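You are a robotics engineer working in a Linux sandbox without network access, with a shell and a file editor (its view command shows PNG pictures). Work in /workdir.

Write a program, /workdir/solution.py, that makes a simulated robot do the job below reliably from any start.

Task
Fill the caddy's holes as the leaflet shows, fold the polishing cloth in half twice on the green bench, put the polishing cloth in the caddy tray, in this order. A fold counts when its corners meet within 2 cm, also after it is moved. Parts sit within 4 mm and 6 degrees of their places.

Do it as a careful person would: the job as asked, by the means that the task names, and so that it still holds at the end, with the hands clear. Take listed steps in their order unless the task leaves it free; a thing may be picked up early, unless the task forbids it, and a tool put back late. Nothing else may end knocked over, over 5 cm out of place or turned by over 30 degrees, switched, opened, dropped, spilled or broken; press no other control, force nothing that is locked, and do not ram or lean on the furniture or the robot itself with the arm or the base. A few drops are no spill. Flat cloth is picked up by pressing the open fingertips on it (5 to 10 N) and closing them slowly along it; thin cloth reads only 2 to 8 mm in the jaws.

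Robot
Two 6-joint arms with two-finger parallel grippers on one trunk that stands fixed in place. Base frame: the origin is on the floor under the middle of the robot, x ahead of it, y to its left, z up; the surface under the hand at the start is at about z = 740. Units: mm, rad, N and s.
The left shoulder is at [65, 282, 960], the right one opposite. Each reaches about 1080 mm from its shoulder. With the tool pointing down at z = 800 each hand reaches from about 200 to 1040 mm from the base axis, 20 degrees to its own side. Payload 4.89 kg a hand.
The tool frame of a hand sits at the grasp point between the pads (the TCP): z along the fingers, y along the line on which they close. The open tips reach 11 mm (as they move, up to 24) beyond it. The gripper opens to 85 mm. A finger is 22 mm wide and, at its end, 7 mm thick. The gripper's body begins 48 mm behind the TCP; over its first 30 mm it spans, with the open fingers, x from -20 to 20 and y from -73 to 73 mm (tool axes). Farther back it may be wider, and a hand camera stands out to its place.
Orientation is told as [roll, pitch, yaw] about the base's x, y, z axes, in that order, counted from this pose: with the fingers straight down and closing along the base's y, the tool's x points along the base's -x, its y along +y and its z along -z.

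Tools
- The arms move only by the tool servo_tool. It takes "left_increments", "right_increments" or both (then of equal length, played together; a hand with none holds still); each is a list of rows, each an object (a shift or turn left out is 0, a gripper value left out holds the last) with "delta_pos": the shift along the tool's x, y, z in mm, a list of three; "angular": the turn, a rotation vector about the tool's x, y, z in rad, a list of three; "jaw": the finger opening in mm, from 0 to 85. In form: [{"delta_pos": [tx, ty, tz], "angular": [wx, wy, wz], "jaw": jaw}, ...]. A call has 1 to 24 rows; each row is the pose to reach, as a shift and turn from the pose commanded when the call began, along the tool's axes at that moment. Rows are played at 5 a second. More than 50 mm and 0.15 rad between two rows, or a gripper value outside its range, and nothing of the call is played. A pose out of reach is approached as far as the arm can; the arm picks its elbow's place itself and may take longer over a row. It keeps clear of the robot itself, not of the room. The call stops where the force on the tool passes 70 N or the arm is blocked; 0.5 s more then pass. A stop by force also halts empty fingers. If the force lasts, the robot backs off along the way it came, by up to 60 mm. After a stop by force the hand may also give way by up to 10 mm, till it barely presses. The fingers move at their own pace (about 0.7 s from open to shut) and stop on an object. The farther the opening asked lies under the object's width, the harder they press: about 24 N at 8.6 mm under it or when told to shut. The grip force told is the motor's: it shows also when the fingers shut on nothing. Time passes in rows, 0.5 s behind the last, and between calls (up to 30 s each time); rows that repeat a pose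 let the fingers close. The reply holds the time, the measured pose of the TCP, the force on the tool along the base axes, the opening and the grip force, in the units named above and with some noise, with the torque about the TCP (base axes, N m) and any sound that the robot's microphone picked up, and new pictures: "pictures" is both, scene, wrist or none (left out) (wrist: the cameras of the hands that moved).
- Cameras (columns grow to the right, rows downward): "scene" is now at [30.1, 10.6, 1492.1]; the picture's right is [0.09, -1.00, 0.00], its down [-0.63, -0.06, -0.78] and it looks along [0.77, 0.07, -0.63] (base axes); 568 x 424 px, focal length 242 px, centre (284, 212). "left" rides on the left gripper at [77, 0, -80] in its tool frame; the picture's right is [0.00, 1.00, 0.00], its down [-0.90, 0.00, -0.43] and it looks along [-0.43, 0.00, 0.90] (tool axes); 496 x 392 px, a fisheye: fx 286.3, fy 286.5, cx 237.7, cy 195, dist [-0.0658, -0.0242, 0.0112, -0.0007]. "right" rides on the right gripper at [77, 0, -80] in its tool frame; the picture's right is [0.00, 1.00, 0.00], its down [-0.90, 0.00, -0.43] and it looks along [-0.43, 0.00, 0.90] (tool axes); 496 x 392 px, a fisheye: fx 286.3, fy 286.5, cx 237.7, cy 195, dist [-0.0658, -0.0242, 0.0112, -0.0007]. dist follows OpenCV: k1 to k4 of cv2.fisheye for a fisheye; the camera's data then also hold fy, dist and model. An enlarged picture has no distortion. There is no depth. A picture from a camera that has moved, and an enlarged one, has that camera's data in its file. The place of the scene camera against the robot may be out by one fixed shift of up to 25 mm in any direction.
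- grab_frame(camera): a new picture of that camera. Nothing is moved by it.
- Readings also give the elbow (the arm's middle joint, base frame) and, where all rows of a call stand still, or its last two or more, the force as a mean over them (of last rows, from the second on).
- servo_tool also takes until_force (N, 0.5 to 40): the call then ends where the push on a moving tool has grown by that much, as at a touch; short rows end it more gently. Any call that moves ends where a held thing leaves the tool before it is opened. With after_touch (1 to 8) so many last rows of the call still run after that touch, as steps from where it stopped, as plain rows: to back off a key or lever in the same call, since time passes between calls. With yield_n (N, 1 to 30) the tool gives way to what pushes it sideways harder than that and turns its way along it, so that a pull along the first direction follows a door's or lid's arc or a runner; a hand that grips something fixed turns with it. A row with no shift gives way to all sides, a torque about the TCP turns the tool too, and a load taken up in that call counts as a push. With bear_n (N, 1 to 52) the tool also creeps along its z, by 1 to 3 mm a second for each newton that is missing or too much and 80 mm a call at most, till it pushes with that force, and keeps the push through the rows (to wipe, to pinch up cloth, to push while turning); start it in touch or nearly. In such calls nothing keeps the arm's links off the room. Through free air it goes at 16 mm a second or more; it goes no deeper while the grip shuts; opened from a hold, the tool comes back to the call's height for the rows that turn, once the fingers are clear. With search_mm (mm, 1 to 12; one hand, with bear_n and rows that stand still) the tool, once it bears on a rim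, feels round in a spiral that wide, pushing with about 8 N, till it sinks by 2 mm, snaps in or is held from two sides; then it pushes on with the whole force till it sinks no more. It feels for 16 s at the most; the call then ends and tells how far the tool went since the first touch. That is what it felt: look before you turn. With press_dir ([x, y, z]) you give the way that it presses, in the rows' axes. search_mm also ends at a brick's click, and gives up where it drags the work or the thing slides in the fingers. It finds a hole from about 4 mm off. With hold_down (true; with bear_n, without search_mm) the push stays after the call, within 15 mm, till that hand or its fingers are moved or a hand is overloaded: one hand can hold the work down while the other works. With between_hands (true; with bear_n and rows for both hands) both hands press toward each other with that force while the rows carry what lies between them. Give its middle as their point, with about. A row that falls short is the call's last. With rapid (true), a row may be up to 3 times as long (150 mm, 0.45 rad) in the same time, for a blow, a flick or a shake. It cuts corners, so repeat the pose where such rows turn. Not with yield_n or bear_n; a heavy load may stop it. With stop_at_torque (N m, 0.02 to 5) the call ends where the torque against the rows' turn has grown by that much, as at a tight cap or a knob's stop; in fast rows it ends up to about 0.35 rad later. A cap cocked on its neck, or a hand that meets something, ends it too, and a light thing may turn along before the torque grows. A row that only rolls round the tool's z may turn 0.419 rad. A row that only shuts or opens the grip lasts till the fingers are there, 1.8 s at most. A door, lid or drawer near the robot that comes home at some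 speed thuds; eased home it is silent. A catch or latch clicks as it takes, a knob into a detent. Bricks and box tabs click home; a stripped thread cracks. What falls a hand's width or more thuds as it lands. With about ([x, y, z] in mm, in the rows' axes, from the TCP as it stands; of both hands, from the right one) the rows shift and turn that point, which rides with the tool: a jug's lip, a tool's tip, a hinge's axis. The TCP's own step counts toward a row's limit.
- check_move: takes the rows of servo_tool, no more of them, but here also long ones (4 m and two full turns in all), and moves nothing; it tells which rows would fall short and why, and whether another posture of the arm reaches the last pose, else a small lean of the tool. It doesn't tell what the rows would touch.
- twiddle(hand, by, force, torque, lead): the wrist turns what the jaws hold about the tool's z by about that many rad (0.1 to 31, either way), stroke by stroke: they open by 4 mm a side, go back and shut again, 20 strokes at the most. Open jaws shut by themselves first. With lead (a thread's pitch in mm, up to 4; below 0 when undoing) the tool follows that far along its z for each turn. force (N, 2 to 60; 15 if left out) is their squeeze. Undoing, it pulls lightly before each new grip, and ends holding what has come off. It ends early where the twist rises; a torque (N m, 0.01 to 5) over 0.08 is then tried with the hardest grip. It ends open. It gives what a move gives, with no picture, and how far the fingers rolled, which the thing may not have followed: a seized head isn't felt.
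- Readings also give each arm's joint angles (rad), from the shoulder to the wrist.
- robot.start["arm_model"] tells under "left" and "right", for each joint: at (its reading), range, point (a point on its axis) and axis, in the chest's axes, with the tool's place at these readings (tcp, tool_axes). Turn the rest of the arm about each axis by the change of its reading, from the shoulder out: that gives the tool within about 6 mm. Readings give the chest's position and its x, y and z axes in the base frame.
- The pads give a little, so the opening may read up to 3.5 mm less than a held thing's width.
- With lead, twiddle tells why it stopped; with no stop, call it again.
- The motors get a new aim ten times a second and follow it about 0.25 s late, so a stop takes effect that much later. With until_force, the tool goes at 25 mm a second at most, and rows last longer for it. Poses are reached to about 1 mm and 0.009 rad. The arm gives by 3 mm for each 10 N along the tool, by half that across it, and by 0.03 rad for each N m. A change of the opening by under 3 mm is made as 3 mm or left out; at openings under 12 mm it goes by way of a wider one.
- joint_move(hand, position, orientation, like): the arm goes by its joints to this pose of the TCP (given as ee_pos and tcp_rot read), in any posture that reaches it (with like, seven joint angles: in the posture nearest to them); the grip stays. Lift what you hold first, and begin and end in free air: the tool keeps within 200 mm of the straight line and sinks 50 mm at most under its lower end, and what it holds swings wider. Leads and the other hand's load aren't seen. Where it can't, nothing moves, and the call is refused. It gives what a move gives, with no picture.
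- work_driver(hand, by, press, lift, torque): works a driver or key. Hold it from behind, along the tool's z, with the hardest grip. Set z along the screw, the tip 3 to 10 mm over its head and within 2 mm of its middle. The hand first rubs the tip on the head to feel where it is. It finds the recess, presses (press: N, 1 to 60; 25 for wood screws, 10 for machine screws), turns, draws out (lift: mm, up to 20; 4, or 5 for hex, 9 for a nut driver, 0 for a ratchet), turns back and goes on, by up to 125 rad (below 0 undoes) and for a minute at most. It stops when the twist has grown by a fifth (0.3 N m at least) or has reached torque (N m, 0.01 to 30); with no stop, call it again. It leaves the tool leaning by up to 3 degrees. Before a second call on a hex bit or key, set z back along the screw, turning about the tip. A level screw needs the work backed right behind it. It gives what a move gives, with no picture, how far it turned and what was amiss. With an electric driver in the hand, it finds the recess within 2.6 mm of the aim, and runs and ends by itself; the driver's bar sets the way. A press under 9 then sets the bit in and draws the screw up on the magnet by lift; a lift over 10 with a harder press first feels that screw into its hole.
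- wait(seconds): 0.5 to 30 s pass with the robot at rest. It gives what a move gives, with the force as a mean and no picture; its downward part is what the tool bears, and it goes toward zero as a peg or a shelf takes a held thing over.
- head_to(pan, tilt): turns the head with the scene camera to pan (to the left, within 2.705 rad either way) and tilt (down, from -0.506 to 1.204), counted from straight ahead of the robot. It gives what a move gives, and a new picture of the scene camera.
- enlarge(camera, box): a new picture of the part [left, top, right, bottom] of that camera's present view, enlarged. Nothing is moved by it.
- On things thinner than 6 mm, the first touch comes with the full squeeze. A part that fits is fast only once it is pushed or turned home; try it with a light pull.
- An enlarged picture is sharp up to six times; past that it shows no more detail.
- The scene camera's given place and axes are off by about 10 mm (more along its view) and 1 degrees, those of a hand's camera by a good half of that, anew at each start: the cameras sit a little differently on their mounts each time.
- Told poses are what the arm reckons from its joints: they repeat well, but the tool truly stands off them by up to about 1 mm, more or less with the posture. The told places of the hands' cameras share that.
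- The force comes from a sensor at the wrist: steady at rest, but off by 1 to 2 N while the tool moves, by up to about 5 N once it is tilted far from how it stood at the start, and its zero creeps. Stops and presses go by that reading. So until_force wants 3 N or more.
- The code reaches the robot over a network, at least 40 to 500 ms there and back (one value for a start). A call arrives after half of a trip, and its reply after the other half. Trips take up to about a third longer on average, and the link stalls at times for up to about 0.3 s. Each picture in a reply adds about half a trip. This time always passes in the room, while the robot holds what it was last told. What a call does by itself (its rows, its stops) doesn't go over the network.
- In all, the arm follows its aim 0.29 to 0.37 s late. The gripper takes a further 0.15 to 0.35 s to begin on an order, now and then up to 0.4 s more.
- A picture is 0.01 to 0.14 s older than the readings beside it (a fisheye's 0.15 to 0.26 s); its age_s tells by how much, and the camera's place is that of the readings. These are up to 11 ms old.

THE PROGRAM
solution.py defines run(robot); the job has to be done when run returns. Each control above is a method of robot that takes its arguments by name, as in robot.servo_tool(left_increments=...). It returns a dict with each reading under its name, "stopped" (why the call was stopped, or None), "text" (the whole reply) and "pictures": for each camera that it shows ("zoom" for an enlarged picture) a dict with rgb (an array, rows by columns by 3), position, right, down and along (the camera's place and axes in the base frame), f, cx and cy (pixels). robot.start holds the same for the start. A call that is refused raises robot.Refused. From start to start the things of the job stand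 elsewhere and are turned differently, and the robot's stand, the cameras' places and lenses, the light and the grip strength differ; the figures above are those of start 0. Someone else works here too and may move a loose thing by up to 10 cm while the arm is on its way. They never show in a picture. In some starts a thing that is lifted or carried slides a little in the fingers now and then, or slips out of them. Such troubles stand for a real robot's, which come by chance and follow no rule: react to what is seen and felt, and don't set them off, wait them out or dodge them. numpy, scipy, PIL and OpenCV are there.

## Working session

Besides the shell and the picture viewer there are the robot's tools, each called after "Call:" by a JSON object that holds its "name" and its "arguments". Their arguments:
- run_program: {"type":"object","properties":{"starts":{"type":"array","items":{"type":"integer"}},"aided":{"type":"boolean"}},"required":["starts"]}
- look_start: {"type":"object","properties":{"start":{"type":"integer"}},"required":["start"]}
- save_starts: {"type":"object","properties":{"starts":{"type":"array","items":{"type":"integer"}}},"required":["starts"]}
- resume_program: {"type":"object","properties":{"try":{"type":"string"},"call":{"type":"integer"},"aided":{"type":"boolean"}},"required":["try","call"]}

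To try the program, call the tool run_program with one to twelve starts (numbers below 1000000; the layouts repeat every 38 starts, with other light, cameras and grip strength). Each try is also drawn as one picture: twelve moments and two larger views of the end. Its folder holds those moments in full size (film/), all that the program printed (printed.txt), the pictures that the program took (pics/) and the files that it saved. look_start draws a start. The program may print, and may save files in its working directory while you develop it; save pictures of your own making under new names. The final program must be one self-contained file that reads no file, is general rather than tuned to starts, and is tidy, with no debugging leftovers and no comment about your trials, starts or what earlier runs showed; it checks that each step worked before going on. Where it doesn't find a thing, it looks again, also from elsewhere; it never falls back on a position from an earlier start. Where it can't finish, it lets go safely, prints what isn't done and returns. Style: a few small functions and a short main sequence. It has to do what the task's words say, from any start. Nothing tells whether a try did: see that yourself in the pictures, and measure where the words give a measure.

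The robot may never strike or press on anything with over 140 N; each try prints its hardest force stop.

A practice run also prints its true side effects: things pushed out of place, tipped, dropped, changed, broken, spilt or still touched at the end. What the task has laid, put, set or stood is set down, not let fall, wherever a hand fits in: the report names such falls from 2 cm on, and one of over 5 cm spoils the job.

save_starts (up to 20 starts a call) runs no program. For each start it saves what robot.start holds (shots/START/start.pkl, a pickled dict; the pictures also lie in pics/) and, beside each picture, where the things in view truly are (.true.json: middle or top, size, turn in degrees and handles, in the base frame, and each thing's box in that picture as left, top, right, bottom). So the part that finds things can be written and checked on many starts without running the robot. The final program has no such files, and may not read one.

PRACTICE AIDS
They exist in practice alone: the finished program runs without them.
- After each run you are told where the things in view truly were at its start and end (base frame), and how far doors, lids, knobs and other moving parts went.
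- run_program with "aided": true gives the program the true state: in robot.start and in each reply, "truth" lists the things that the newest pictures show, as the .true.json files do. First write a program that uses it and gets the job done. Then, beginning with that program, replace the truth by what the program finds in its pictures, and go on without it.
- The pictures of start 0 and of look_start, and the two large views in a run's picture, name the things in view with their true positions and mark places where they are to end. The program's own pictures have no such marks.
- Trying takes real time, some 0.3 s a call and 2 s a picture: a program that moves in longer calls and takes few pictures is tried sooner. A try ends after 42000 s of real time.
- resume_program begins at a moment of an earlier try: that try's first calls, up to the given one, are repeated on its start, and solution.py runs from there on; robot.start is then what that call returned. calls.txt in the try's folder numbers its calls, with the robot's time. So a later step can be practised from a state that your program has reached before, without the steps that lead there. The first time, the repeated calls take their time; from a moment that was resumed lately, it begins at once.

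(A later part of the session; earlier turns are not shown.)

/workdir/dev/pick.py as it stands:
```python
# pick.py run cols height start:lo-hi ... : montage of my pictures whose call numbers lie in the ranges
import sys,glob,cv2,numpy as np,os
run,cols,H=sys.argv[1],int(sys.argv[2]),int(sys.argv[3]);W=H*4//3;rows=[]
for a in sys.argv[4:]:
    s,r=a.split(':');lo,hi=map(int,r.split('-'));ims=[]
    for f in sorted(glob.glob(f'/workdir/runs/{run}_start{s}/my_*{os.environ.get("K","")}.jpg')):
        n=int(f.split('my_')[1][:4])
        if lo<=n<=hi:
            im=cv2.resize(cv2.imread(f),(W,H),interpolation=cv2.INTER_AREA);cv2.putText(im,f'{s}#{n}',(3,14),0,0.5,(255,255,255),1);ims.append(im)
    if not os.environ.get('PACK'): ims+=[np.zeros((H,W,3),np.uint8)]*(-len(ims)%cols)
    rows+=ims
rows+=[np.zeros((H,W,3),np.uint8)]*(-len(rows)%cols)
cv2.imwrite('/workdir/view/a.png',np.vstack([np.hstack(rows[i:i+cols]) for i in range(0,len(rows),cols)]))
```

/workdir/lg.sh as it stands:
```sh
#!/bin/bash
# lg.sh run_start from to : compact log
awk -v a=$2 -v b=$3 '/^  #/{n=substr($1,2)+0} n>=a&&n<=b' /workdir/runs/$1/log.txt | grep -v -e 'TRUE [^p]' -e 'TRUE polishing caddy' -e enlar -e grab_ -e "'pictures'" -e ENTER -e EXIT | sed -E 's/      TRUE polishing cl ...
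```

Call:
{"name": "run_program", "arguments": {"starts": [137,138,139,140,141,142,143,144,145,146,147,148], "aided": true}}

```text
start 137: the program ran to its end; ended at 1547 s after 581 calls; force stops 0; side effects: none; picture: runs/105_start137/film.png
truly, at the start (base frame, mm): polishing caddy middle [785.0, -386.0, 754.0], turned -113.0 degrees; shellac bottle middle [858.0, 20.0, 798.0], turned 138.0 degrees; oil dropper middle [832.0, -102.0, 791.0], turned -19.0 degrees; beeswax jar middle [1032.0, 139.0, 767.0], turned 105.0 degrees; cork block middle [727.0, 320.0, 762.0], turned 137.0 degrees; polishing cloth middle [680.0, 138.0, 758.0], its own corners [[667.0, 246.0, 741.0], [732.0, 155.0, 741.0], [618.0, 39.0, 741.0], [677.0, 58.0, 768.0]], 21% lying open; green bench top [878.0, -120.0, 740.0], turned -90.0 degrees; caddy tray top [749.0, -371.0, 746.0], turned -113.0 degrees
truly, at the end (base frame, mm): polishing caddy middle [785.0, -386.0, 754.0], turned -113.0 degrees; shellac bottle middle [916.0, -356.0, 804.0], turned 116.0 degrees; oil dropper middle [897.0, -401.0, 797.0], turned 18.0 degrees; beeswax jar middle [874.0, -451.0, 773.0], turned 100.0 degrees; cork block middle [853.0, -506.0, 768.0], turned 67.0 degrees; polishing cloth middle [748.0, -378.0, 750.0], its own corners [[712.0, -283.0, 747.0], [720.0, -285.0, 752.0], [720.0, -287.0, 760.0], [713.0, -287.0, 747.0]], 26% lying open; green bench top [878.0, -120.0, 740.0], turned -90.0 degrees; caddy tray top [749.0, -371.0, 746.0], turned -113.0 degrees
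real 4252

start 138: the program ran to its end; ended at 1131 s after 497 calls; force stops 0; side effects: none; picture: runs/105_start138/film.png
truly, at the start (base frame, mm): polishing caddy middle [776.0, -320.0, 754.0], turned 6.0 degrees; shellac bottle middle [719.0, 57.0, 798.0], turned -32.0 degrees; oil dropper middle [853.0, -58.0, 791.0], turned 131.0 degrees; beeswax jar middle [824.0, 192.0, 767.0], turned -131.0 degrees; cork block middle [892.0, 455.0, 762.0], turned 45.0 degrees; polishing cloth middle [679.0, 256.0, 760.0], its own corners [[693.0, 352.0, 741.0], [738.0, 277.0, 741.0], [598.0, 171.0, 742.0], [614.0, 180.0, 750.0]], 22% lying open; green bench top [878.0, -20.0, 740.0], turned -90.0 degrees; caddy tray top [780.0, -359.0, 746.0], turned 6.0 degrees
truly, at the end (base frame, mm): polishing caddy middle [776.0, -319.0, 754.0], turned 6.0 degrees; shellac bottle middle [686.0, -219.0, 804.0], turned -56.0 degrees; oil dropper middle [732.0, -214.0, 797.0], turned 122.0 degrees; beeswax jar middle [788.0, -209.0, 773.0], turned -175.0 degrees; cork block middle [847.0, -203.0, 768.0], turned 5.0 degrees; polishing cloth middle [774.0, -363.0, 749.0], its own corners [[706.0, -302.0, 758.0], [703.0, -292.0, 747.0], [701.0, -295.0, 750.0], [704.0, -300.0, 750.0]], 26% lying open; green bench top [878.0, -20.0, 740.0], turned -90.0 degrees; caddy tray top [780.0, -358.0, 746.0], turned 6.0 degrees
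real 1911

start 139: the program ran to its end; ended at 1162 s after 444 calls; force stops 0; side effects: none; picture: runs/105_start139/film.png
truly, at the start (base frame, mm): polishing caddy middle [846.0, -262.0, 754.0], turned 3.0 degrees; shellac bottle middle [834.0, 169.0, 798.0], turned 147.0 degrees; oil dropper middle [942.0, 79.0, 791.0], turned -180.0 degrees; beeswax jar middle [841.0, 249.0, 767.0], turned -89.0 degrees; cork block middle [913.0, 230.0, 762.0], turned -160.0 degrees; polishing cloth middle [674.0, 174.0, 756.0], its own corners [[641.0, 272.0, 741.0], [720.0, 194.0, 741.0], [641.0, 63.0, 741.0], [658.0, 84.0, 770.0]], 20% lying open; green bench top [928.0, -70.0, 740.0], turned -90.0 degrees; caddy tray top [849.0, -301.0, 746.0], turned 3.0 degrees
truly, at the end (base frame, mm): polishing caddy middle [845.0, -263.0, 754.0], turned 3.0 degrees; shellac bottle middle [761.0, -159.0, 804.0], turned 150.0 degrees; oil dropper middle [809.0, -156.0, 797.0], turned 154.0 degrees; beeswax jar middle [863.0, -153.0, 773.0], turned -101.0 degrees; cork block middle [922.0, -151.0, 768.0], turned -177.0 degrees; polishing cloth middle [844.0, -305.0, 751.0], its own corners [[776.0, -237.0, 757.0], [780.0, -238.0, 751.0], [776.0, -232.0, 747.0], [780.0, -245.0, 758.0]], 26% lying open; green bench top [928.0, -70.0, 740.0], turned -90.0 degrees; caddy tray top [847.0, -302.0, 746.0], turned 3.0 degrees
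real 2300

start 140: the program ran to its end; ended at 1289 s after 511 calls; force stops 0; side effects: none; picture: runs/105_start140/film.png
truly, at the start (base frame, mm): polishing caddy middle [811.0, -349.0, 754.0], turned 92.0 degrees; shellac bottle middle [758.0, -88.0, 798.0], turned 131.0 degrees; oil dropper middle [823.0, -9.0, 791.0], turned -168.0 degrees; beeswax jar middle [870.0, -120.0, 767.0], turned 129.0 degrees; cork block middle [891.0, 52.0, 762.0], turned -4.0 degrees; polishing cloth middle [654.0, 203.0, 759.0], its own corners [[609.0, 289.0, 741.0], [702.0, 227.0, 741.0], [632.0, 78.0, 741.0], [652.0, 110.0, 764.0]], 20% lying open; green bench top [878.0, -70.0, 740.0], turned -90.0 degrees; caddy tray top [850.0, -348.0, 746.0], turned 92.0 degrees
truly, at the end (base frame, mm): polishing caddy middle [809.0, -350.0, 754.0], turned 92.0 degrees; shellac bottle middle [704.0, -434.0, 804.0], turned 104.0 degrees; oil dropper middle [702.0, -385.0, 797.0], turned 105.0 degrees; beeswax jar middle [700.0, -329.0, 773.0], turned 71.0 degrees; cork block middle [697.0, -272.0, 768.0], turned -88.0 degrees; polishing cloth middle [842.0, -349.0, 750.0], its own corners [[906.0, -279.0, 752.0], [907.0, -276.0, 748.0], [913.0, -278.0, 747.0], [897.0, -285.0, 760.0]], 26% lying open; green bench top [878.0, -70.0, 740.0], turned -90.0 degrees; caddy tray top [848.0, -348.0, 746.0], turned 92.0 degrees
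real 3113

start 141: the program ran to its end; ended at 803 s after 317 calls; force stops 0; side effects: none; picture: runs/105_start141/film.png
truly, at the start (base frame, mm): polishing caddy middle [785.0, -327.0, 754.0], turned 10.0 degrees; shellac bottle middle [728.0, 64.0, 798.0], turned 169.0 degrees; oil dropper middle [668.0, -40.0, 791.0], turned -109.0 degrees; beeswax jar middle [869.0, 187.0, 767.0], turned -126.0 degrees; cork block middle [750.0, 271.0, 762.0], turned 16.0 degrees; polishing cloth middle [639.0, 134.0, 759.0], its own corners [[593.0, 234.0, 741.0], [691.0, 150.0, 742.0], [609.0, 23.0, 741.0], [601.0, 55.0, 741.0]], 19% lying open; green bench top [878.0, -20.0, 740.0], turned -90.0 degrees; caddy tray top [792.0, -365.0, 746.0], turned 10.0 degrees
truly, at the end (base frame, mm): polishing caddy middle [785.0, -327.0, 754.0], turned 10.0 degrees; shellac bottle middle [690.0, -235.0, 804.0], turned 149.0 degrees; oil dropper middle [735.0, -226.0, 797.0], turned -113.0 degrees; beeswax jar middle [789.0, -217.0, 773.0], turned -146.0 degrees; cork block middle [848.0, -207.0, 768.0], turned 10.0 degrees; polishing cloth middle [793.0, -369.0, 750.0], its own corners [[709.0, -316.0, 747.0], [732.0, -318.0, 748.0], [720.0, -315.0, 755.0], [721.0, -310.0, 755.0]], 26% lying open; green bench top [878.0, -20.0, 740.0], turned -90.0 degrees; caddy tray top [792.0, -365.0, 746.0], turned 10.0 degrees
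real 1588

start 142: the program ran to its end; ended at 840 s after 291 calls; force stops 0; side effects: none; picture: runs/105_start142/film.png
truly, at the start (base frame, mm): polishing caddy middle [749.0, -250.0, 754.0], turned 160.0 degrees; shellac bottle middle [992.0, 289.0, 798.0], turned 69.0 degrees; oil dropper middle [831.0, -11.0, 791.0], turned -168.0 degrees; beeswax jar middle [763.0, 64.0, 767.0], turned -139.0 degrees; cork block middle [862.0, 278.0, 762.0], turned 11.0 degrees; polishing cloth middle [627.0, 310.0, 756.0], its own corners [[590.0, 394.0, 741.0], [680.0, 345.0, 743.0], [610.0, 181.0, 741.0], [623.0, 216.0, 741.0]], 23% lying open; green bench top [878.0, 30.0, 740.0], turned -90.0 degrees; caddy tray top [762.0, -213.0, 746.0], turned 160.0 degrees
truly, at the end (base frame, mm): polishing caddy middle [750.0, -250.0, 754.0], turned 160.0 degrees; shellac bottle middle [787.0, -379.0, 804.0], turned 18.0 degrees; oil dropper middle [742.0, -364.0, 797.0], turned 172.0 degrees; beeswax jar middle [690.0, -345.0, 773.0], turned -175.0 degrees; cork block middle [635.0, -323.0, 768.0], turned -21.0 degrees; polishing cloth middle [761.0, -218.0, 750.0], its own corners [[726.0, -126.0, 752.0], [726.0, -124.0, 747.0], [726.0, -133.0, 756.0], [725.0, -129.0, 752.0]], 27% lying open; green bench top [878.0, 30.0, 740.0], turned -90.0 degrees; caddy tray top [763.0, -214.0, 746.0], turned 160.0 degrees
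real 1613

start 143: the program ran to its end; ended at 728 s after 297 calls; force stops 0; side effects: none; picture: runs/105_start143/film.png
truly, at the start (base frame, mm): polishing caddy middle [744.0, -364.0, 754.0], turned 39.0 degrees; shellac bottle middle [760.0, -54.0, 798.0], turned -98.0 degrees; oil dropper middle [837.0, 33.0, 791.0], turned -48.0 degrees; beeswax jar middle [829.0, 155.0, 767.0], turned -106.0 degrees; cork block middle [821.0, 254.0, 762.0], turned -146.0 degrees; polishing cloth middle [602.0, 160.0, 756.0], its own corners [[581.0, 256.0, 741.0], [652.0, 174.0, 741.0], [565.0, 38.0, 741.0], [561.0, 62.0, 741.0]], 27% lying open; green bench top [878.0, -20.0, 740.0], turned -90.0 degrees; caddy tray top [769.0, -394.0, 746.0], turned 39.0 degrees
truly, at the end (base frame, mm): polishing caddy middle [744.0, -364.0, 754.0], turned 39.0 degrees; shellac bottle middle [614.0, -330.0, 804.0], turned -119.0 degrees; oil dropper middle [651.0, -298.0, 797.0], turned -39.0 degrees; beeswax jar middle [693.0, -264.0, 773.0], turned -82.0 degrees; cork block middle [741.0, -227.0, 768.0], turned -141.0 degrees; polishing cloth middle [755.0, -393.0, 751.0], its own corners [[860.0, -400.0, 750.0], [849.0, -409.0, 751.0], [851.0, -410.0, 749.0], [847.0, -408.0, 749.0]], 26% lying open; green bench top [878.0, -20.0, 740.0], turned -90.0 degrees; caddy tray top [769.0, -394.0, 746.0], turned 39.0 degrees
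real 1484

start 144: the program ran to its end; ended at 1070 s after 405 calls; force stops 0; side effects: none; picture: runs/105_start144/film.png
truly, at the start (base frame, mm): polishing caddy middle [780.0, -303.0, 754.0], turned -15.0 degrees; shellac bottle middle [940.0, 145.0, 798.0], turned 35.0 degrees; oil dropper middle [800.0, -84.0, 791.0], turned 137.0 degrees; beeswax jar middle [948.0, 409.0, 767.0], turned -144.0 degrees; cork block middle [826.0, 326.0, 762.0], turned -10.0 degrees; polishing cloth middle [720.0, 165.0, 758.0], its own corners [[659.0, 252.0, 741.0], [749.0, 212.0, 742.0], [688.0, 70.0, 741.0], [741.0, 72.0, 756.0]], 21% lying open; green bench top [928.0, 30.0, 740.0], turned -90.0 degrees; caddy tray top [770.0, -340.0, 746.0], turned -15.0 degrees
truly, at the end (base frame, mm): polishing caddy middle [780.0, -303.0, 754.0], turned -15.0 degrees; shellac bottle middle [733.0, -178.0, 804.0], turned 20.0 degrees; oil dropper middle [778.0, -190.0, 797.0], turned 121.0 degrees; beeswax jar middle [831.0, -205.0, 773.0], turned -174.0 degrees; cork block middle [889.0, -221.0, 768.0], turned -16.0 degrees; polishing cloth middle [770.0, -347.0, 749.0], its own corners [[725.0, -259.0, 747.0], [726.0, -259.0, 758.0], [720.0, -264.0, 757.0], [727.0, -269.0, 756.0]], 27% lying open; green bench top [928.0, 30.0, 740.0], turned -90.0 degrees; caddy tray top [770.0, -340.0, 746.0], turned -15.0 degrees
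real 2148

start 145: the program ran to its end; ended at 686 s after 265 calls; force stops 0; side effects: none; picture: runs/105_start145/film.png
truly, at the start (base frame, mm): polishing caddy middle [864.0, -282.0, 754.0], turned -170.0 degrees; shellac bottle middle [765.0, 25.0, 798.0], turned -101.0 degrees; oil dropper middle [922.0, 148.0, 791.0], turned 137.0 degrees; beeswax jar middle [856.0, 296.0, 767.0], turned 123.0 degrees; cork block middle [960.0, -31.0, 762.0], turned 13.0 degrees; polishing cloth middle [731.0, 244.0, 757.0], its own corners [[710.0, 345.0, 741.0], [780.0, 268.0, 742.0], [702.0, 135.0, 741.0], [694.0, 159.0, 766.0]], 21% lying open; green bench top [978.0, -20.0, 740.0], turned -90.0 degrees; caddy tray top [857.0, -243.0, 746.0], turned -170.0 degrees
truly, at the end (base frame, mm): polishing caddy middle [864.0, -282.0, 754.0], turned -170.0 degrees; shellac bottle middle [962.0, -375.0, 804.0], turned -136.0 degrees; oil dropper middle [913.0, -383.0, 797.0], turned 102.0 degrees; beeswax jar middle [859.0, -394.0, 773.0], turned 69.0 degrees; cork block middle [801.0, -402.0, 768.0], turned 10.0 degrees; polishing cloth middle [859.0, -251.0, 749.0], its own corners [[779.0, -186.0, 747.0], [781.0, -189.0, 753.0], [783.0, -191.0, 760.0], [790.0, -195.0, 758.0]], 26% lying open; green bench top [978.0, -20.0, 740.0], turned -90.0 degrees; caddy tray top [857.0, -243.0, 746.0], turned -170.0 degrees
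real 1279

start 146: the program ran to its end; ended at 1029 s after 410 calls; force stops 0; side effects: none; picture: runs/105_start146/film.png
truly, at the start (base frame, mm): polishing caddy middle [764.0, -377.0, 754.0], turned 92.0 degrees; shellac bottle middle [788.0, -127.0, 798.0], turned 42.0 degrees; oil dropper middle [899.0, 169.0, 791.0], turned 74.0 degrees; beeswax jar middle [874.0, -70.0, 767.0], turned 85.0 degrees; cork block middle [834.0, 13.0, 762.0], turned -71.0 degrees; polishing cloth middle [618.0, 187.0, 758.0], its own corners [[579.0, 274.0, 741.0], [668.0, 205.0, 741.0], [605.0, 74.0, 741.0], [589.0, 104.0, 767.0]], 20% lying open; green bench top [878.0, -20.0, 740.0], turned -90.0 degrees; caddy tray top [803.0, -375.0, 746.0], turned 92.0 degrees
truly, at the end (base frame, mm): polishing caddy middle [764.0, -377.0, 754.0], turned 92.0 degrees; shellac bottle middle [660.0, -461.0, 804.0], turned 15.0 degrees; oil dropper middle [657.0, -411.0, 797.0], turned 30.0 degrees; beeswax jar middle [655.0, -357.0, 773.0], turned 20.0 degrees; cork block middle [653.0, -298.0, 768.0], turned -88.0 degrees; polishing cloth middle [797.0, -369.0, 750.0], its own corners [[864.0, -307.0, 755.0], [868.0, -300.0, 754.0], [868.0, -302.0, 752.0], [858.0, -299.0, 747.0]], 25% lying open; green bench top [878.0, -20.0, 740.0], turned -90.0 degrees; caddy tray top [803.0, -375.0, 746.0], turned 92.0 degrees
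real 2010

start 147: the program ran to its end; ended at 637 s after 243 calls; force stops 0; side effects: none; picture: runs/105_start147/film.png
truly, at the start (base frame, mm): polishing caddy middle [817.0, -279.0, 754.0], turned 28.0 degrees; shellac bottle middle [936.0, -46.0, 798.0], turned -141.0 degrees; oil dropper middle [935.0, 207.0, 791.0], turned -112.0 degrees; beeswax jar middle [915.0, 118.0, 767.0], turned -149.0 degrees; cork block middle [940.0, 326.0, 762.0], turned 138.0 degrees; polishing cloth middle [721.0, 162.0, 757.0], its own corners [[699.0, 260.0, 741.0], [760.0, 208.0, 743.0], [677.0, 58.0, 742.0], [699.0, 76.0, 777.0]], 22% lying open; green bench top [928.0, -20.0, 740.0], turned -90.0 degrees; caddy tray top [835.0, -314.0, 746.0], turned 28.0 degrees
truly, at the end (base frame, mm): polishing caddy middle [816.0, -278.0, 754.0], turned 28.0 degrees; shellac bottle middle [696.0, -217.0, 804.0], turned -144.0 degrees; oil dropper middle [737.0, -197.0, 797.0], turned -118.0 degrees; beeswax jar middle [786.0, -172.0, 773.0], turned -152.0 degrees; cork block middle [838.0, -143.0, 768.0], turned -152.0 degrees; polishing cloth middle [835.0, -315.0, 749.0], its own corners [[742.0, -286.0, 751.0], [742.0, -290.0, 747.0], [745.0, -286.0, 753.0], [743.0, -289.0, 752.0]], 27% lying open; green bench top [928.0, -20.0, 740.0], turned -90.0 degrees; caddy tray top [834.0, -313.0, 746.0], turned 28.0 degrees
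real 1201

start 148: the program ran to its end; ended at 733 s after 307 calls; force stops 0; side effects: none; picture: runs/105_start148/film.png
truly, at the start (base frame, mm): polishing caddy middle [756.0, -383.0, 754.0], turned -75.0 degrees; shellac bottle middle [856.0, -24.0, 798.0], turned 74.0 degrees; oil dropper middle [788.0, -185.0, 791.0], turned -3.0 degrees; beeswax jar middle [755.0, 206.0, 767.0], turned -29.0 degrees; cork block middle [873.0, 200.0, 762.0], turned -67.0 degrees; polishing cloth middle [615.0, 180.0, 758.0], its own corners [[569.0, 280.0, 741.0], [660.0, 210.0, 741.0], [565.0, 72.0, 741.0], [636.0, 97.0, 756.0]], 19% lying open; green bench top [878.0, -20.0, 740.0], turned -90.0 degrees; caddy tray top [719.0, -393.0, 746.0], turned -75.0 degrees
truly, at the end (base frame, mm): polishing caddy middle [756.0, -383.0, 754.0], turned -75.0 degrees; shellac bottle middle [841.0, -278.0, 804.0], turned 59.0 degrees; oil dropper middle [853.0, -325.0, 797.0], turned -70.0 degrees; beeswax jar middle [866.0, -379.0, 773.0], turned -107.0 degrees; cork block middle [882.0, -435.0, 768.0], turned 105.0 degrees; polishing cloth middle [716.0, -398.0, 750.0], its own corners [[765.0, -316.0, 750.0], [759.0, -314.0, 747.0], [760.0, -310.0, 747.0], [767.0, -315.0, 749.0]], 26% lying open; green bench top [878.0, -20.0, 740.0], turned -90.0 degrees; caddy tray top [719.0, -393.0, 746.0], turned -75.0 degrees
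real 1328
```

```bash
cd /workdir; python3 dev/story.py 105; python3 dev/layers.py 105; python3 dev/curl.py 105
```

```text
137: [#59 stopped in row 16 (left hand): the held th] 
   SITE#121(528,-90) s.19 l2 one s.37 r0 s.36 r0 s.31 l2w3 s.36 r0 s.33 l2 s.36 r0 s.33 l2 s.36 r0 s.33 l2 s.35 r0 s.32 l2w3 s.35 r0w17 r0 s.35 l2w3 s.35 r0w28 r0 s.29 l2 s.36 r0 s.32 l2w4 [#355 the cloth does not come to lie flat] 
   SITE#361(528,-90) s.35 l0 one s.34 r?w4 s.5 r3x r3 sp255 s.69 SWIVEL s.74 L2 R3w8 [#433 stopped in row 4 (right hand): the held th] one 
   SITE#445(528,-90) s.32 l0w33 l0w30 l0 one s.45 r1 s.84 n(291,7,0) cl1/1 cr6/5 F#483 n(291,0,0) n(287,2,1) n(285,0,0) fold<4 9> s.5 s.5 slide<5 7> F#522 n(146,0,3) n(138,1,1) n(136,2,5) fold<15> s.26 s.25 slide<16> stow<16> s.24 STOWED#578:85.
138: 
   SITE#300(526,-87) s.2 l2 one s.42 r? s.41 r3 sp255 s.74 L1w4 R0 s.83 n(295,0,12) cl8/7 L2 R3 s.97 n(290,22,38) cl2/1 cr2/1 F#398 n(290,13,24) n(289,24,6) n(290,0,1) fold<4 10> s.51 s.51 slide<3 9> F#438 n(147,1,0) n(141,35,15) n(145,27,5) fold<12> s.26 s.26 slide<16> stow<15> s.24 STOWED#494:87.
139: 
   SITE#135(578,-26) s.19 l0w32 l0 one s.38 r2 s.4 l1 s.9 n(293,0,28) cl1/1 cr1/1 F#189 n(289,19,18) n(288,0,0) n(286,0,0) fold<10 6> s.5 s.5 slide<11 6> F#228 n(142,4,5) n(141,33,20) n(142,15,0) fold<10> s.26 s.26 slide<10> stow<15> s.24 ob(.51,.51,.91) [#284 the cloth does not lie neatly folded] 
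   SITE#290(578,-26) r? one 
   SITE#309(577,-26) s.35 l? one s.43 r0 sp254 s.82 n(291,6,33) cl1/1 cr4/4 F#346 n(291,0,18) n(283,39,1) n(281,13,0) fold<8 9> s.5 s.5 slide<7 9> F#385 n(144,0,2) n(146,7,10) n(146,1,1) fold<14> s.26 s.26 slide<15> stow<17> s.23 STOWED#441:85.
140: 
   SITE#91(529,-90) s.19 l0 one s.44 r? s.53 r1 sp253 s.58 l? s.53 r0 s.37 l1 sp254 s.64 SWIVEL s.63 L2x L2w2 R3 s.7 SWIVEL s.69 L0 R3 s.7 SWIVEL s.73 L2 R3 s.37 l0 one s.39 r? s.36 r1 sp254 s.58 l0 sp254 s.67 SWIVEL s.66 L2 R1w4 s.73 SWIVEL s.73 L3 R0w2 s.83 n(255,24,25) SWIVEL s.81 L1 R0w2 s.82 n(291,35,0) F#413 n(285,25,37) n(278,21,0) n(284,0,2) fold<3 10> s.5 s.49 slide<4 10> F#452 n(136,4,2) n(142,25,18) n(142,22,3) fold<14> s.26 s.25 slide<21> stow<22> s.24 STOWED#508:82.
141: [#73 the cork block is not where it was] 
   SITE#116(528,-90) s.17 l0 one s.59 SWIVEL s.56 r? one s.36 l0 s.48 l1 sp255 s.68 r3 s.4 l0 sp254 s.82 n(290,16,18) cl1/1 cr0/1 F#219 n(289,1,2) n(280,0,2) n(281,0,5) fold<19 19> s.5 s.5 slide<19 15> F#258 n(138,16,4) n(136,39,18) n(137,0,1) fold<27> s.26 s.26 slide<25> stow<23> s.24 STOWED#314:83.
142: 
   SITE#105(526,-21) s.21 l0 one s.37 r2 s.42 l1w40 l1 l1 s.68 SWIVEL s.69 L0 R3w8 s.88 n(292,6,7) cl1/1 cr4/5 F#189 n(292,0,0) n(289,5,0) n(290,0,0) fold<4 4> s.5 s.5 slide<5 4> F#230 n(144,0,0) n(137,10,12) n(140,6,14) fold<6> s.26 s.26 slide<8> stow<13> s.24 STOWED#288:85.
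143: 
   SITE#106(526,-90) s.27 l? one s.32 r2w37 r2 s.4 r1 sp254 s.59 l2 s.92 n(292,28,18) cl2/1 cr10/10 L3 R0 s.83 n(294,0,14) cl2/1 cr1/1 F#198 n(296,0,0) n(287,4,0) n(286,2,0) fold<8 2> s.5 s.5 slide<9 1> F#238 n(140,0,0) n(144,4,20) n(143,5,1) fold<8> s.25 s.25 slide<16> stow<15> s.24 STOWED#294:87.
144: [#54 the beeswax jar is not where it was] 
   SITE#131(578,-46) s.2 l0 one s.53 r? s.78 n(294,34,7) cl0/1 cr1/1 F#167 n(291,19,0) n(280,31,32) n(285,9,0) fold<6 5> s.5 s.5 slide<6 6> F#207 n(145,0,9) n(131,35,12) [#230 a corner of the cloth is not where it shou] 
   SITE#239(578,-46) s.51 l? one s.39 r2 s.35 l?w3 sp180 s.47 l1 s.86 n(292,38,28) cl2/1 cr1/1 F#307 n(292,18,14) n(284,4,0) n(286,0,2) fold<7 6> s.5 s.5 slide<6 6> F#346 n(143,0,3) n(143,19,9) n(143,16,4) fold<10> s.26 s.26 slide<13> stow<14> s.24 STOWED#402:85.
145: 
   SITE#121(627,-65) s.2 l0 one s.33 r2w19 r2 s.32 l1 s.93 n(294,15,30) cl2/1 cr1/1 F#171 n(294,0,20) n(284,3,0) n(287,2,0) fold<13 11> s.5 s.5 slide<11 10> F#208 n(142,0,0) n(144,14,17) n(144,0,5) fold<13> s.26 s.25 slide<13> stow<18> s.24 STOWED#262:90.
146: [#41 stopped in row 11 (left hand): the held th] 
   SITE#123(528,-90) s.18 l0 one s.32 r2 s.41 l1 s.91 n(294,1,25) cl1/1 cr1/1 F#172 n(293,0,13) n(288,8,0) n(289,0,1) fold<16 3> s.5 s.5 slide<16 5> F#211 n(141,0,0) n(145,2,22) n(147,0,1) fold<8> s.25 s.27 ob(.59,.55,.82) [#249 the cloth does not lie neatly folded] 
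   SITE#255(527,-90) s.27 l? one s.4 r0 s.74 L2 R1 s.86 n(294,23,12) cl2/1 cr1/1 F#311 n(294,8,0) n(283,12,5) n(282,1,16) fold<11 4> s.5 s.5 slide<11 4> F#351 n(146,0,2) n(136,25,8) n(141,0,0) fold<19> s.26 s.25 slide<21> stow<13> s.24 STOWED#407:85.
147: 
   SITE#104(577,-44) s.21 l0 one s.48 r3 sp255 s.81 n(294,37,8) cl5/4 cr1/1 F#145 n(291,26,0) n(285,30,1) n(287,17,0) fold<8 7> s.5 s.5 slide<8 7> F#184 n(146,0,14) n(135,32,12) n(136,0,1) fold<9> s.26 s.26 slide<11> stow<8> s.24 STOWED#240:81.
148: (thud#59) [#61 the beeswax jar has slipped from the jaws] [#76 stopped in row 8 (right hand): the held th] 
   SITE#153(527,-90) s.18 l2 one s.39 r?x r?w8 s.43 r3 s.9 n(289,26,35) cl4/3 cr0/1 F#209 n(288,11,15) n(287,1,0) n(285,0,0) fold<5 3> s.51 s.5 slide<6 3> F#248 n(145,14,0) n(141,0,0) n(141,0,18) fold<12> s.26 s.26 slide<12> stow<9> s.24 STOWED#304:83.
105:137    3  10  10 |   2  10   4 |  -3   7   0   ||    3   6  13 |   1   7   5 |  -4   1   0   16
105:138   -3  -4  11 |  -4  -3   5 |  -4  -3   4   ||    9  -6  11 |   6  -6   3 |   0  -4   3   15
105:139   -3  -9  10 |  -4  -1   7 |   1  -6   3   ||   12  -7  11 |   3  -4  10 |   7  -2   4   17
105:140   -1  -6  12 |  -3   1   4 |  -4  -1   0   ||   16  -7  13 |   6  -4   5 |   3  -6   1   22
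105:141  -19  11   9 | -17  16   6 | -25   8  -1   ||  -12  -4   7 | -14   0   7 | -20 -12  -1   23
105:142    1   1   6 |  -1   3   3 |  -2   4   2   ||    8  -4   9 |   4  -3   5 |   2  -1   5   13
105:143   -6   0   3 |  -3   2   2 |   2  -2   0   ||    2  -1   2 |  -8 -11   1 |   4  -2   0   15
105:144    1  -4   9 |  -4  -1   8 |   1   3   9   ||   10  -3   9 |   2  -7  10 |   0   1  11   14
105:145    3  -5  11 |  -1   0  10 |   0   0   5   ||   14  -1  11 |   6  -2  13 |   3  -1   6   18
105:146    8  14   7 |   2  17   7 |   4  15   5   ||    2  10   8 |  -6   8   7 |  -5   9   5   13
105:147    0   8   3 |  -2   4   3 |   1   6   2   ||    2   5   6 |   1   1   5 |  -1   4   4   8
105:148   -1  11   3 |  -2  12   1 |  -6   5   0   ||   -1   6   3 |  -3   7   2 |  -4  -1   0   9
median     0   0   9 |  -2   2   4 |  -1   4   2   ||    5  -2   9 |   1  -2   5 |   0  -1   4
105:137   5 16 17  1  |  10  1  4  5  |  11  5  1  1  |  14  6  1  1  | 16 ['ttttttttth', 't', 'ttttttttttttttt', 'tth']
105:138   1 12 11  1  |  11  1  1  3  |  12  6  5  1  |  12  4  4  1  | 15 ['h', 'th', 'th', 'h']
105:139   4 14  1  1  |  11  5  1  7  |  11  8  4  1  |  12 11  5  1  | 17 ['', 'ttt', 't', 't']
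105:140   6  3  4 15  |  10  1  9 11  |  13  5  1  1  |  14  6  2  1  | 22 ['hhhh', 'tthtthh', 'ttthh', 'hhhh']
105:141   1  2 23  1  |   5  5 14  2  |  11  8  1  2  |   9  9  1  2  | 23 ['', 't', 'ttt', 't']
105:142   5  2  6  1  |   4  1  1  5  |   7  4  3  1  |  10  6  6  1  | 13 ['t', 'h', 'th', 'ttt']
105:143   1  5  2  1  |   4  2  1  7  |   7  6  4  4  |   5  4  3  3  | 15 ['t', 'h', 'h', 'ttt']
105:144   1 11 24  1  |  10  4  1  8  |  10  9 10  1  |  10 11 12  1  | 14 ['', 't', 't', 't']
105:145   1 12 23  1  |  11  2  1 14  |  13 12  7  2  |  12 14  7  1  | 18 ['', 'tt', 't', 't']
105:146   1 14 13  1  |   6  4  1  9  |   8  8  6  1  |   9  8  6  1  | 13 ['tt', 'th', 'th', '']
105:147   1 17  3  4  |   6  1  1  8  |   4  4  3  1  |   7  6  5  1  | 8 ['', 't', 't', '']
105:148   1  2  2  3  |   2  2  6  7  |   4  2  1  1  |   4  3  1  1  | 9 ['', 't', 't', '']
```

```bash
cd /workdir && grep -H FOLDED runs/10[035]_start*/log.txt | grep 297 | sed 's/runs.//; s/.log.txt:FOLDED 297.0//'; ./lg.sh 105_start141 219 250; PACK=1 K='[sc]' python3 dev/pick.py 105 6 220 141:215-300
```

```text
100_start76 [[1, 151, 1], [-3, -143, 3], [-2, -143, 1], [-1, 144, 1]]
100_start78 [[0, 147, 13], [-1, 143, 1], [0, -140, 11], [0, -146, 15]]
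100_start79 [[-4, 144, 1], [6, 146, 2], [-8, -147, 5], [-2, -145, 4]]
100_start80 [[-1, -140, 16], [4, 137, 10], [-13, 146, 1], [5, -147, 5]]
100_start81 [[-6, -187, 4], [-18, 110, 1], [-17, 108, 3], [-2, -183, 6]]
100_start83 [[-2, 141, 10], [-1, 146, 1], [-1, -147, 4], [7, -142, 13]]
100_start84 [[-6, -144, 3], [-9, -144, 1], [-3, 147, 2], [0, 148, 3]]
100_start85 [[-2, 145, 3], [-2, -145, 1], [0, -144, 1], [0, 144, 1]]
100_start87 [[-3, 144, 6], [0, 145, 1], [-3, -148, 4], [0, -146, 5]]
100_start88 [[5, 151, 2], [-3, -137, 14], [-5, -144, 1], [0, 147, 1]]
103_start80 [[-4, -140, 9], [0, 153, 7], [-12, 148, 10], [2, -143, 12]]
105_start137 [[-3, 148, 4], [-2, -144, 1], [-5, -144, 10], [0, 146, 5]]
105_start138 [[1, -146, 11], [-3, 144, 3], [0, 146, 1], [0, -145, 1]]
105_start139 [[-10, 140, 1], [-1, 144, 1], [-4, -146, 5], [2, -148, 5]]
105_start139 [[-5, -145, 5], [-2, 143, 1], [-5, 147, 7], [1, -146, 11]]
105_start140 [[-20, -109, 1], [-6, 181, 9], [-7, 179, 11], [-15, -109, 10]]
105_start141 [[2, 158, 14], [12, 146, 2], [-8, -137, 5], [-18, -120, 5]]
105_start142 [[-2, 147, 1], [0, 148, 5], [0, -147, 4], [-1, -144, 1]]
105_start143 [[1, -146, 2], [1, -146, 4], [-1, 149, 7], [-1, 144, 1]]
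105_start144 [[-7, 145, 1], [-1, 145, 2], [-2, -148, 2], [1, -144, 1]]
105_start144 [[0, 145, 8], [-3, 145, 1], [-2, -147, 4], [0, -146, 10]]
105_start145 [[-3, 146, 14], [-1, 147, 1], [-6, -145, 2], [0, -145, 11]]
105_start146 [[-13, 139, 10], [-2, 144, 1], [-3, -148, 5], [0, -148, 6]]
105_start146 [[-1, -181, 6], [-5, -183, 4], [-20, 110, 1], [-13, 113, 9]]
105_start147 [[-3, 146, 1], [2, 146, 8], [-10, -145, 6], [-6, -143, 1]]
105_start148 [[0, -147, 2], [2, 143, 7], [-3, 146, 6], [-2, -145, 2]]
CLOSE [613 -86] (616,-86) d19 off[  4. 225.]
CLOSE [613 -86] (616,-89) d1 off[  2. 225.]
CURL right 0
  #220 L12 [669 151 872] a0 w60 R12 [668 -35 873] a0 w60 
CLOSE [617 206] (618,201) d1 off[  3. 227.]
CLOSE [613 -90] (615,-88) d2 off[  1. 226.]
FREE [  0.  142   2. ] [   1.7 -146    2. ]
NEAT 289 0.82 2.23
  #222 L5 [672 149 784] a0 w60 R5 [670 -37 784] a0 w60 
  #223 L9 [672 149 759] a-1 F[0.6 -0.2 1.5] w60 R9 [670 -37 760] a0 F[0.5 0.2 1.8] w60 {'until_force': 4}
   T 844,190,763 | 617,204,741 | 614,-88,741 | 841,-77,742
  #224 L8 [672 149 759] a-1 F[0.2 -0.1 4.6] w60 R8 [670 -37 759] a0 F[-0.2 0.1 4.7] w60 {'bear_n': 5}
  #225 L16 [569 187 759] a0 F[1.6 -1.0 4.4] w60 R16 [570 0.8 760] a0 F[1.6 -0.3 3.7] w60 {'bear_n': 5}
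   T 743,231,763 | 528,226,742 | 515,-51,740 | 742,-41,744
  #226 L4 [569 188 867] a0 w60 R4 [570 1.1 867] a0 w60 
   T 743,231,763 | 527,226,741 | 514,-51,740 | 742,-41,743
CLOSE [521.  239] (526,238) d21 off[ 12. 217.]
CLOSE [521.  -49] (517,-49) d11 off[  4. 225.]
JUT 528 529 529
  #228 check t=None/1093  left hand would fall short: row 2,3,4,5,6,7,8,9 (row 2: joint 4 at its end (1 is at the shoulder); short by 18 mm and 0.087 rad; another posture
  #229 check t=None/1093  left hand would fall short: row 8,9 (row 8: joint 4 at its end (1 is at the shoulder); short by 11 mm and 0.0 rad; another posture of the arm re
  #230 check t=None/1093  every row is in reach
TILT 1.1
  #231 L16 [528 270 901] [ 29  -6 -93] w70 R16 [528 -80 901] [-29  -6  93] w70 
  #232 L6 [506 170 751] [ 63  -3 -96] w70 
  #233 L24 [525 200 781] [ 63  -3 -96] w70 
   T 743,231,763 | 530,227,741 | 514,-51,740 | 742,-41,743
  #234 L8 [525 230 781] [ 63  -3 -96] w70 
   T 743,231,763 | 526,236,743 | 514,-51,740 | 742,-41,743
  #235 R8 [494 19 749] [-80  -1  97] w70 
   T 743,231,763 | 527,233,743 | 514,-51,740 | 742,-41,743
  #236 R24 [513 -10 779] [-80  -1  97] w70 
   T 743,231,763 | 527,233,743 | 514,-50,741 | 742,-41,743
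  #237 R8 [513 -40 780] [-80  -1  97] w70 
   T 743,231,763 | 527,233,743 | 515,-52,745 | 742,-41,743
  #238 L21 [503 230 754] [ 63  -3 -96] w1.5 R21 [500 -41 747] [-81  -1  97] w1.5 
   T 743,231,763 | 527,225,742 | 514,-50,745 | 742,-41,743
  #239 L3 [503 230 754] [ 63  -3 -96] w1.5 R3 [500 -41 747] [-81  -1  97] w1.5 
  #240 L19 [550 203 1090] [  0  -7 -90] w1.5 R19 [553 -62 1090] [ 0 -7 90] w1.5 
   T 588,216,800 | 550,198,1064 | 553,-71,1078 | 577,-68,793
  #241 L24 [665 254 978] [   0   -7 -120] w1.5 R24 [530 21 978] [ 0 -7 60] w1.5 
   T 534,322,751 | 662,250,953 | 526,13,965 | 531,42,682
  #242 L13 [804 174 918] [   0   -7 -120] w1.5 R13 [669 -58 918] [ 0 -7 60] w1.5 
   T 720,238,758 | 802,170,893 | 665,-66,905 | 564,0,746
   T 720,238,758 | 802,170,893 | 665,-66,906 | 564,0,746
CLOSE [707 247] (721,240) d52 off[  2. 107.]
CLOSE [558 -10] (565,3) d2 off[  3. 122.]
FREE [ 10 146   2. ] [  -1.3 -133    2. ]
NEAT 280 0 2.35
  #244 L10 [742 215 817] [  34   -6 -126] w1.5 R10 [598 -11 816] [-35  -6  61] w1.5 
   T 720,238,758 | 752,203,795 | 600,-23,806 | 564,0,746
CLOSE [719 246] (725,238) d40 off[ 5. 44.]
CLOSE [560  -3.9] (567,2) d5 off[ 4. 41.]
FREE [  0.2 141   2. ] [   2.3 -139    2. ]
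NEAT 280 0 5.02
  #246 L8 [705 240 771] [  52   -4 -127] w1.5 R8 [563 11 772] [-52  -4  63] w1.5 
   T 717,240,753 | 721,225,754 | 567,-1,764 | 564,1,748
  #247 L2 [706 240 771] [  52   -4 -127] w11 R2 [563 11 772] [-52  -4  63] w11 
   T 714,244,749 | 718,226,751 | 566,1,762 | 563,0,746
  #248 L4 [710 236 777] [  52   -4 -127] w29 R4 [567 9.4 778] [-52  -4  63] w29 
   T 714,245,748 | 717,227,751 | 567,1,762 | 564,0,747
  #249 L9 [729 272 878] [  52   -4 -127] w29 R9 [544 -25 879] [-52  -4  63] w29 
   T 727,254,754 | 729,239,742 | 562,10,745 | 563,29,745
FOLDED 297 2,158,14 | 12,146,2 | -8,-137,5 | -18,-120,5
  #250 L22 [699 83 1173] [  0   3 -17] w29 R22 [539 -520 1120] a0 w29 
```

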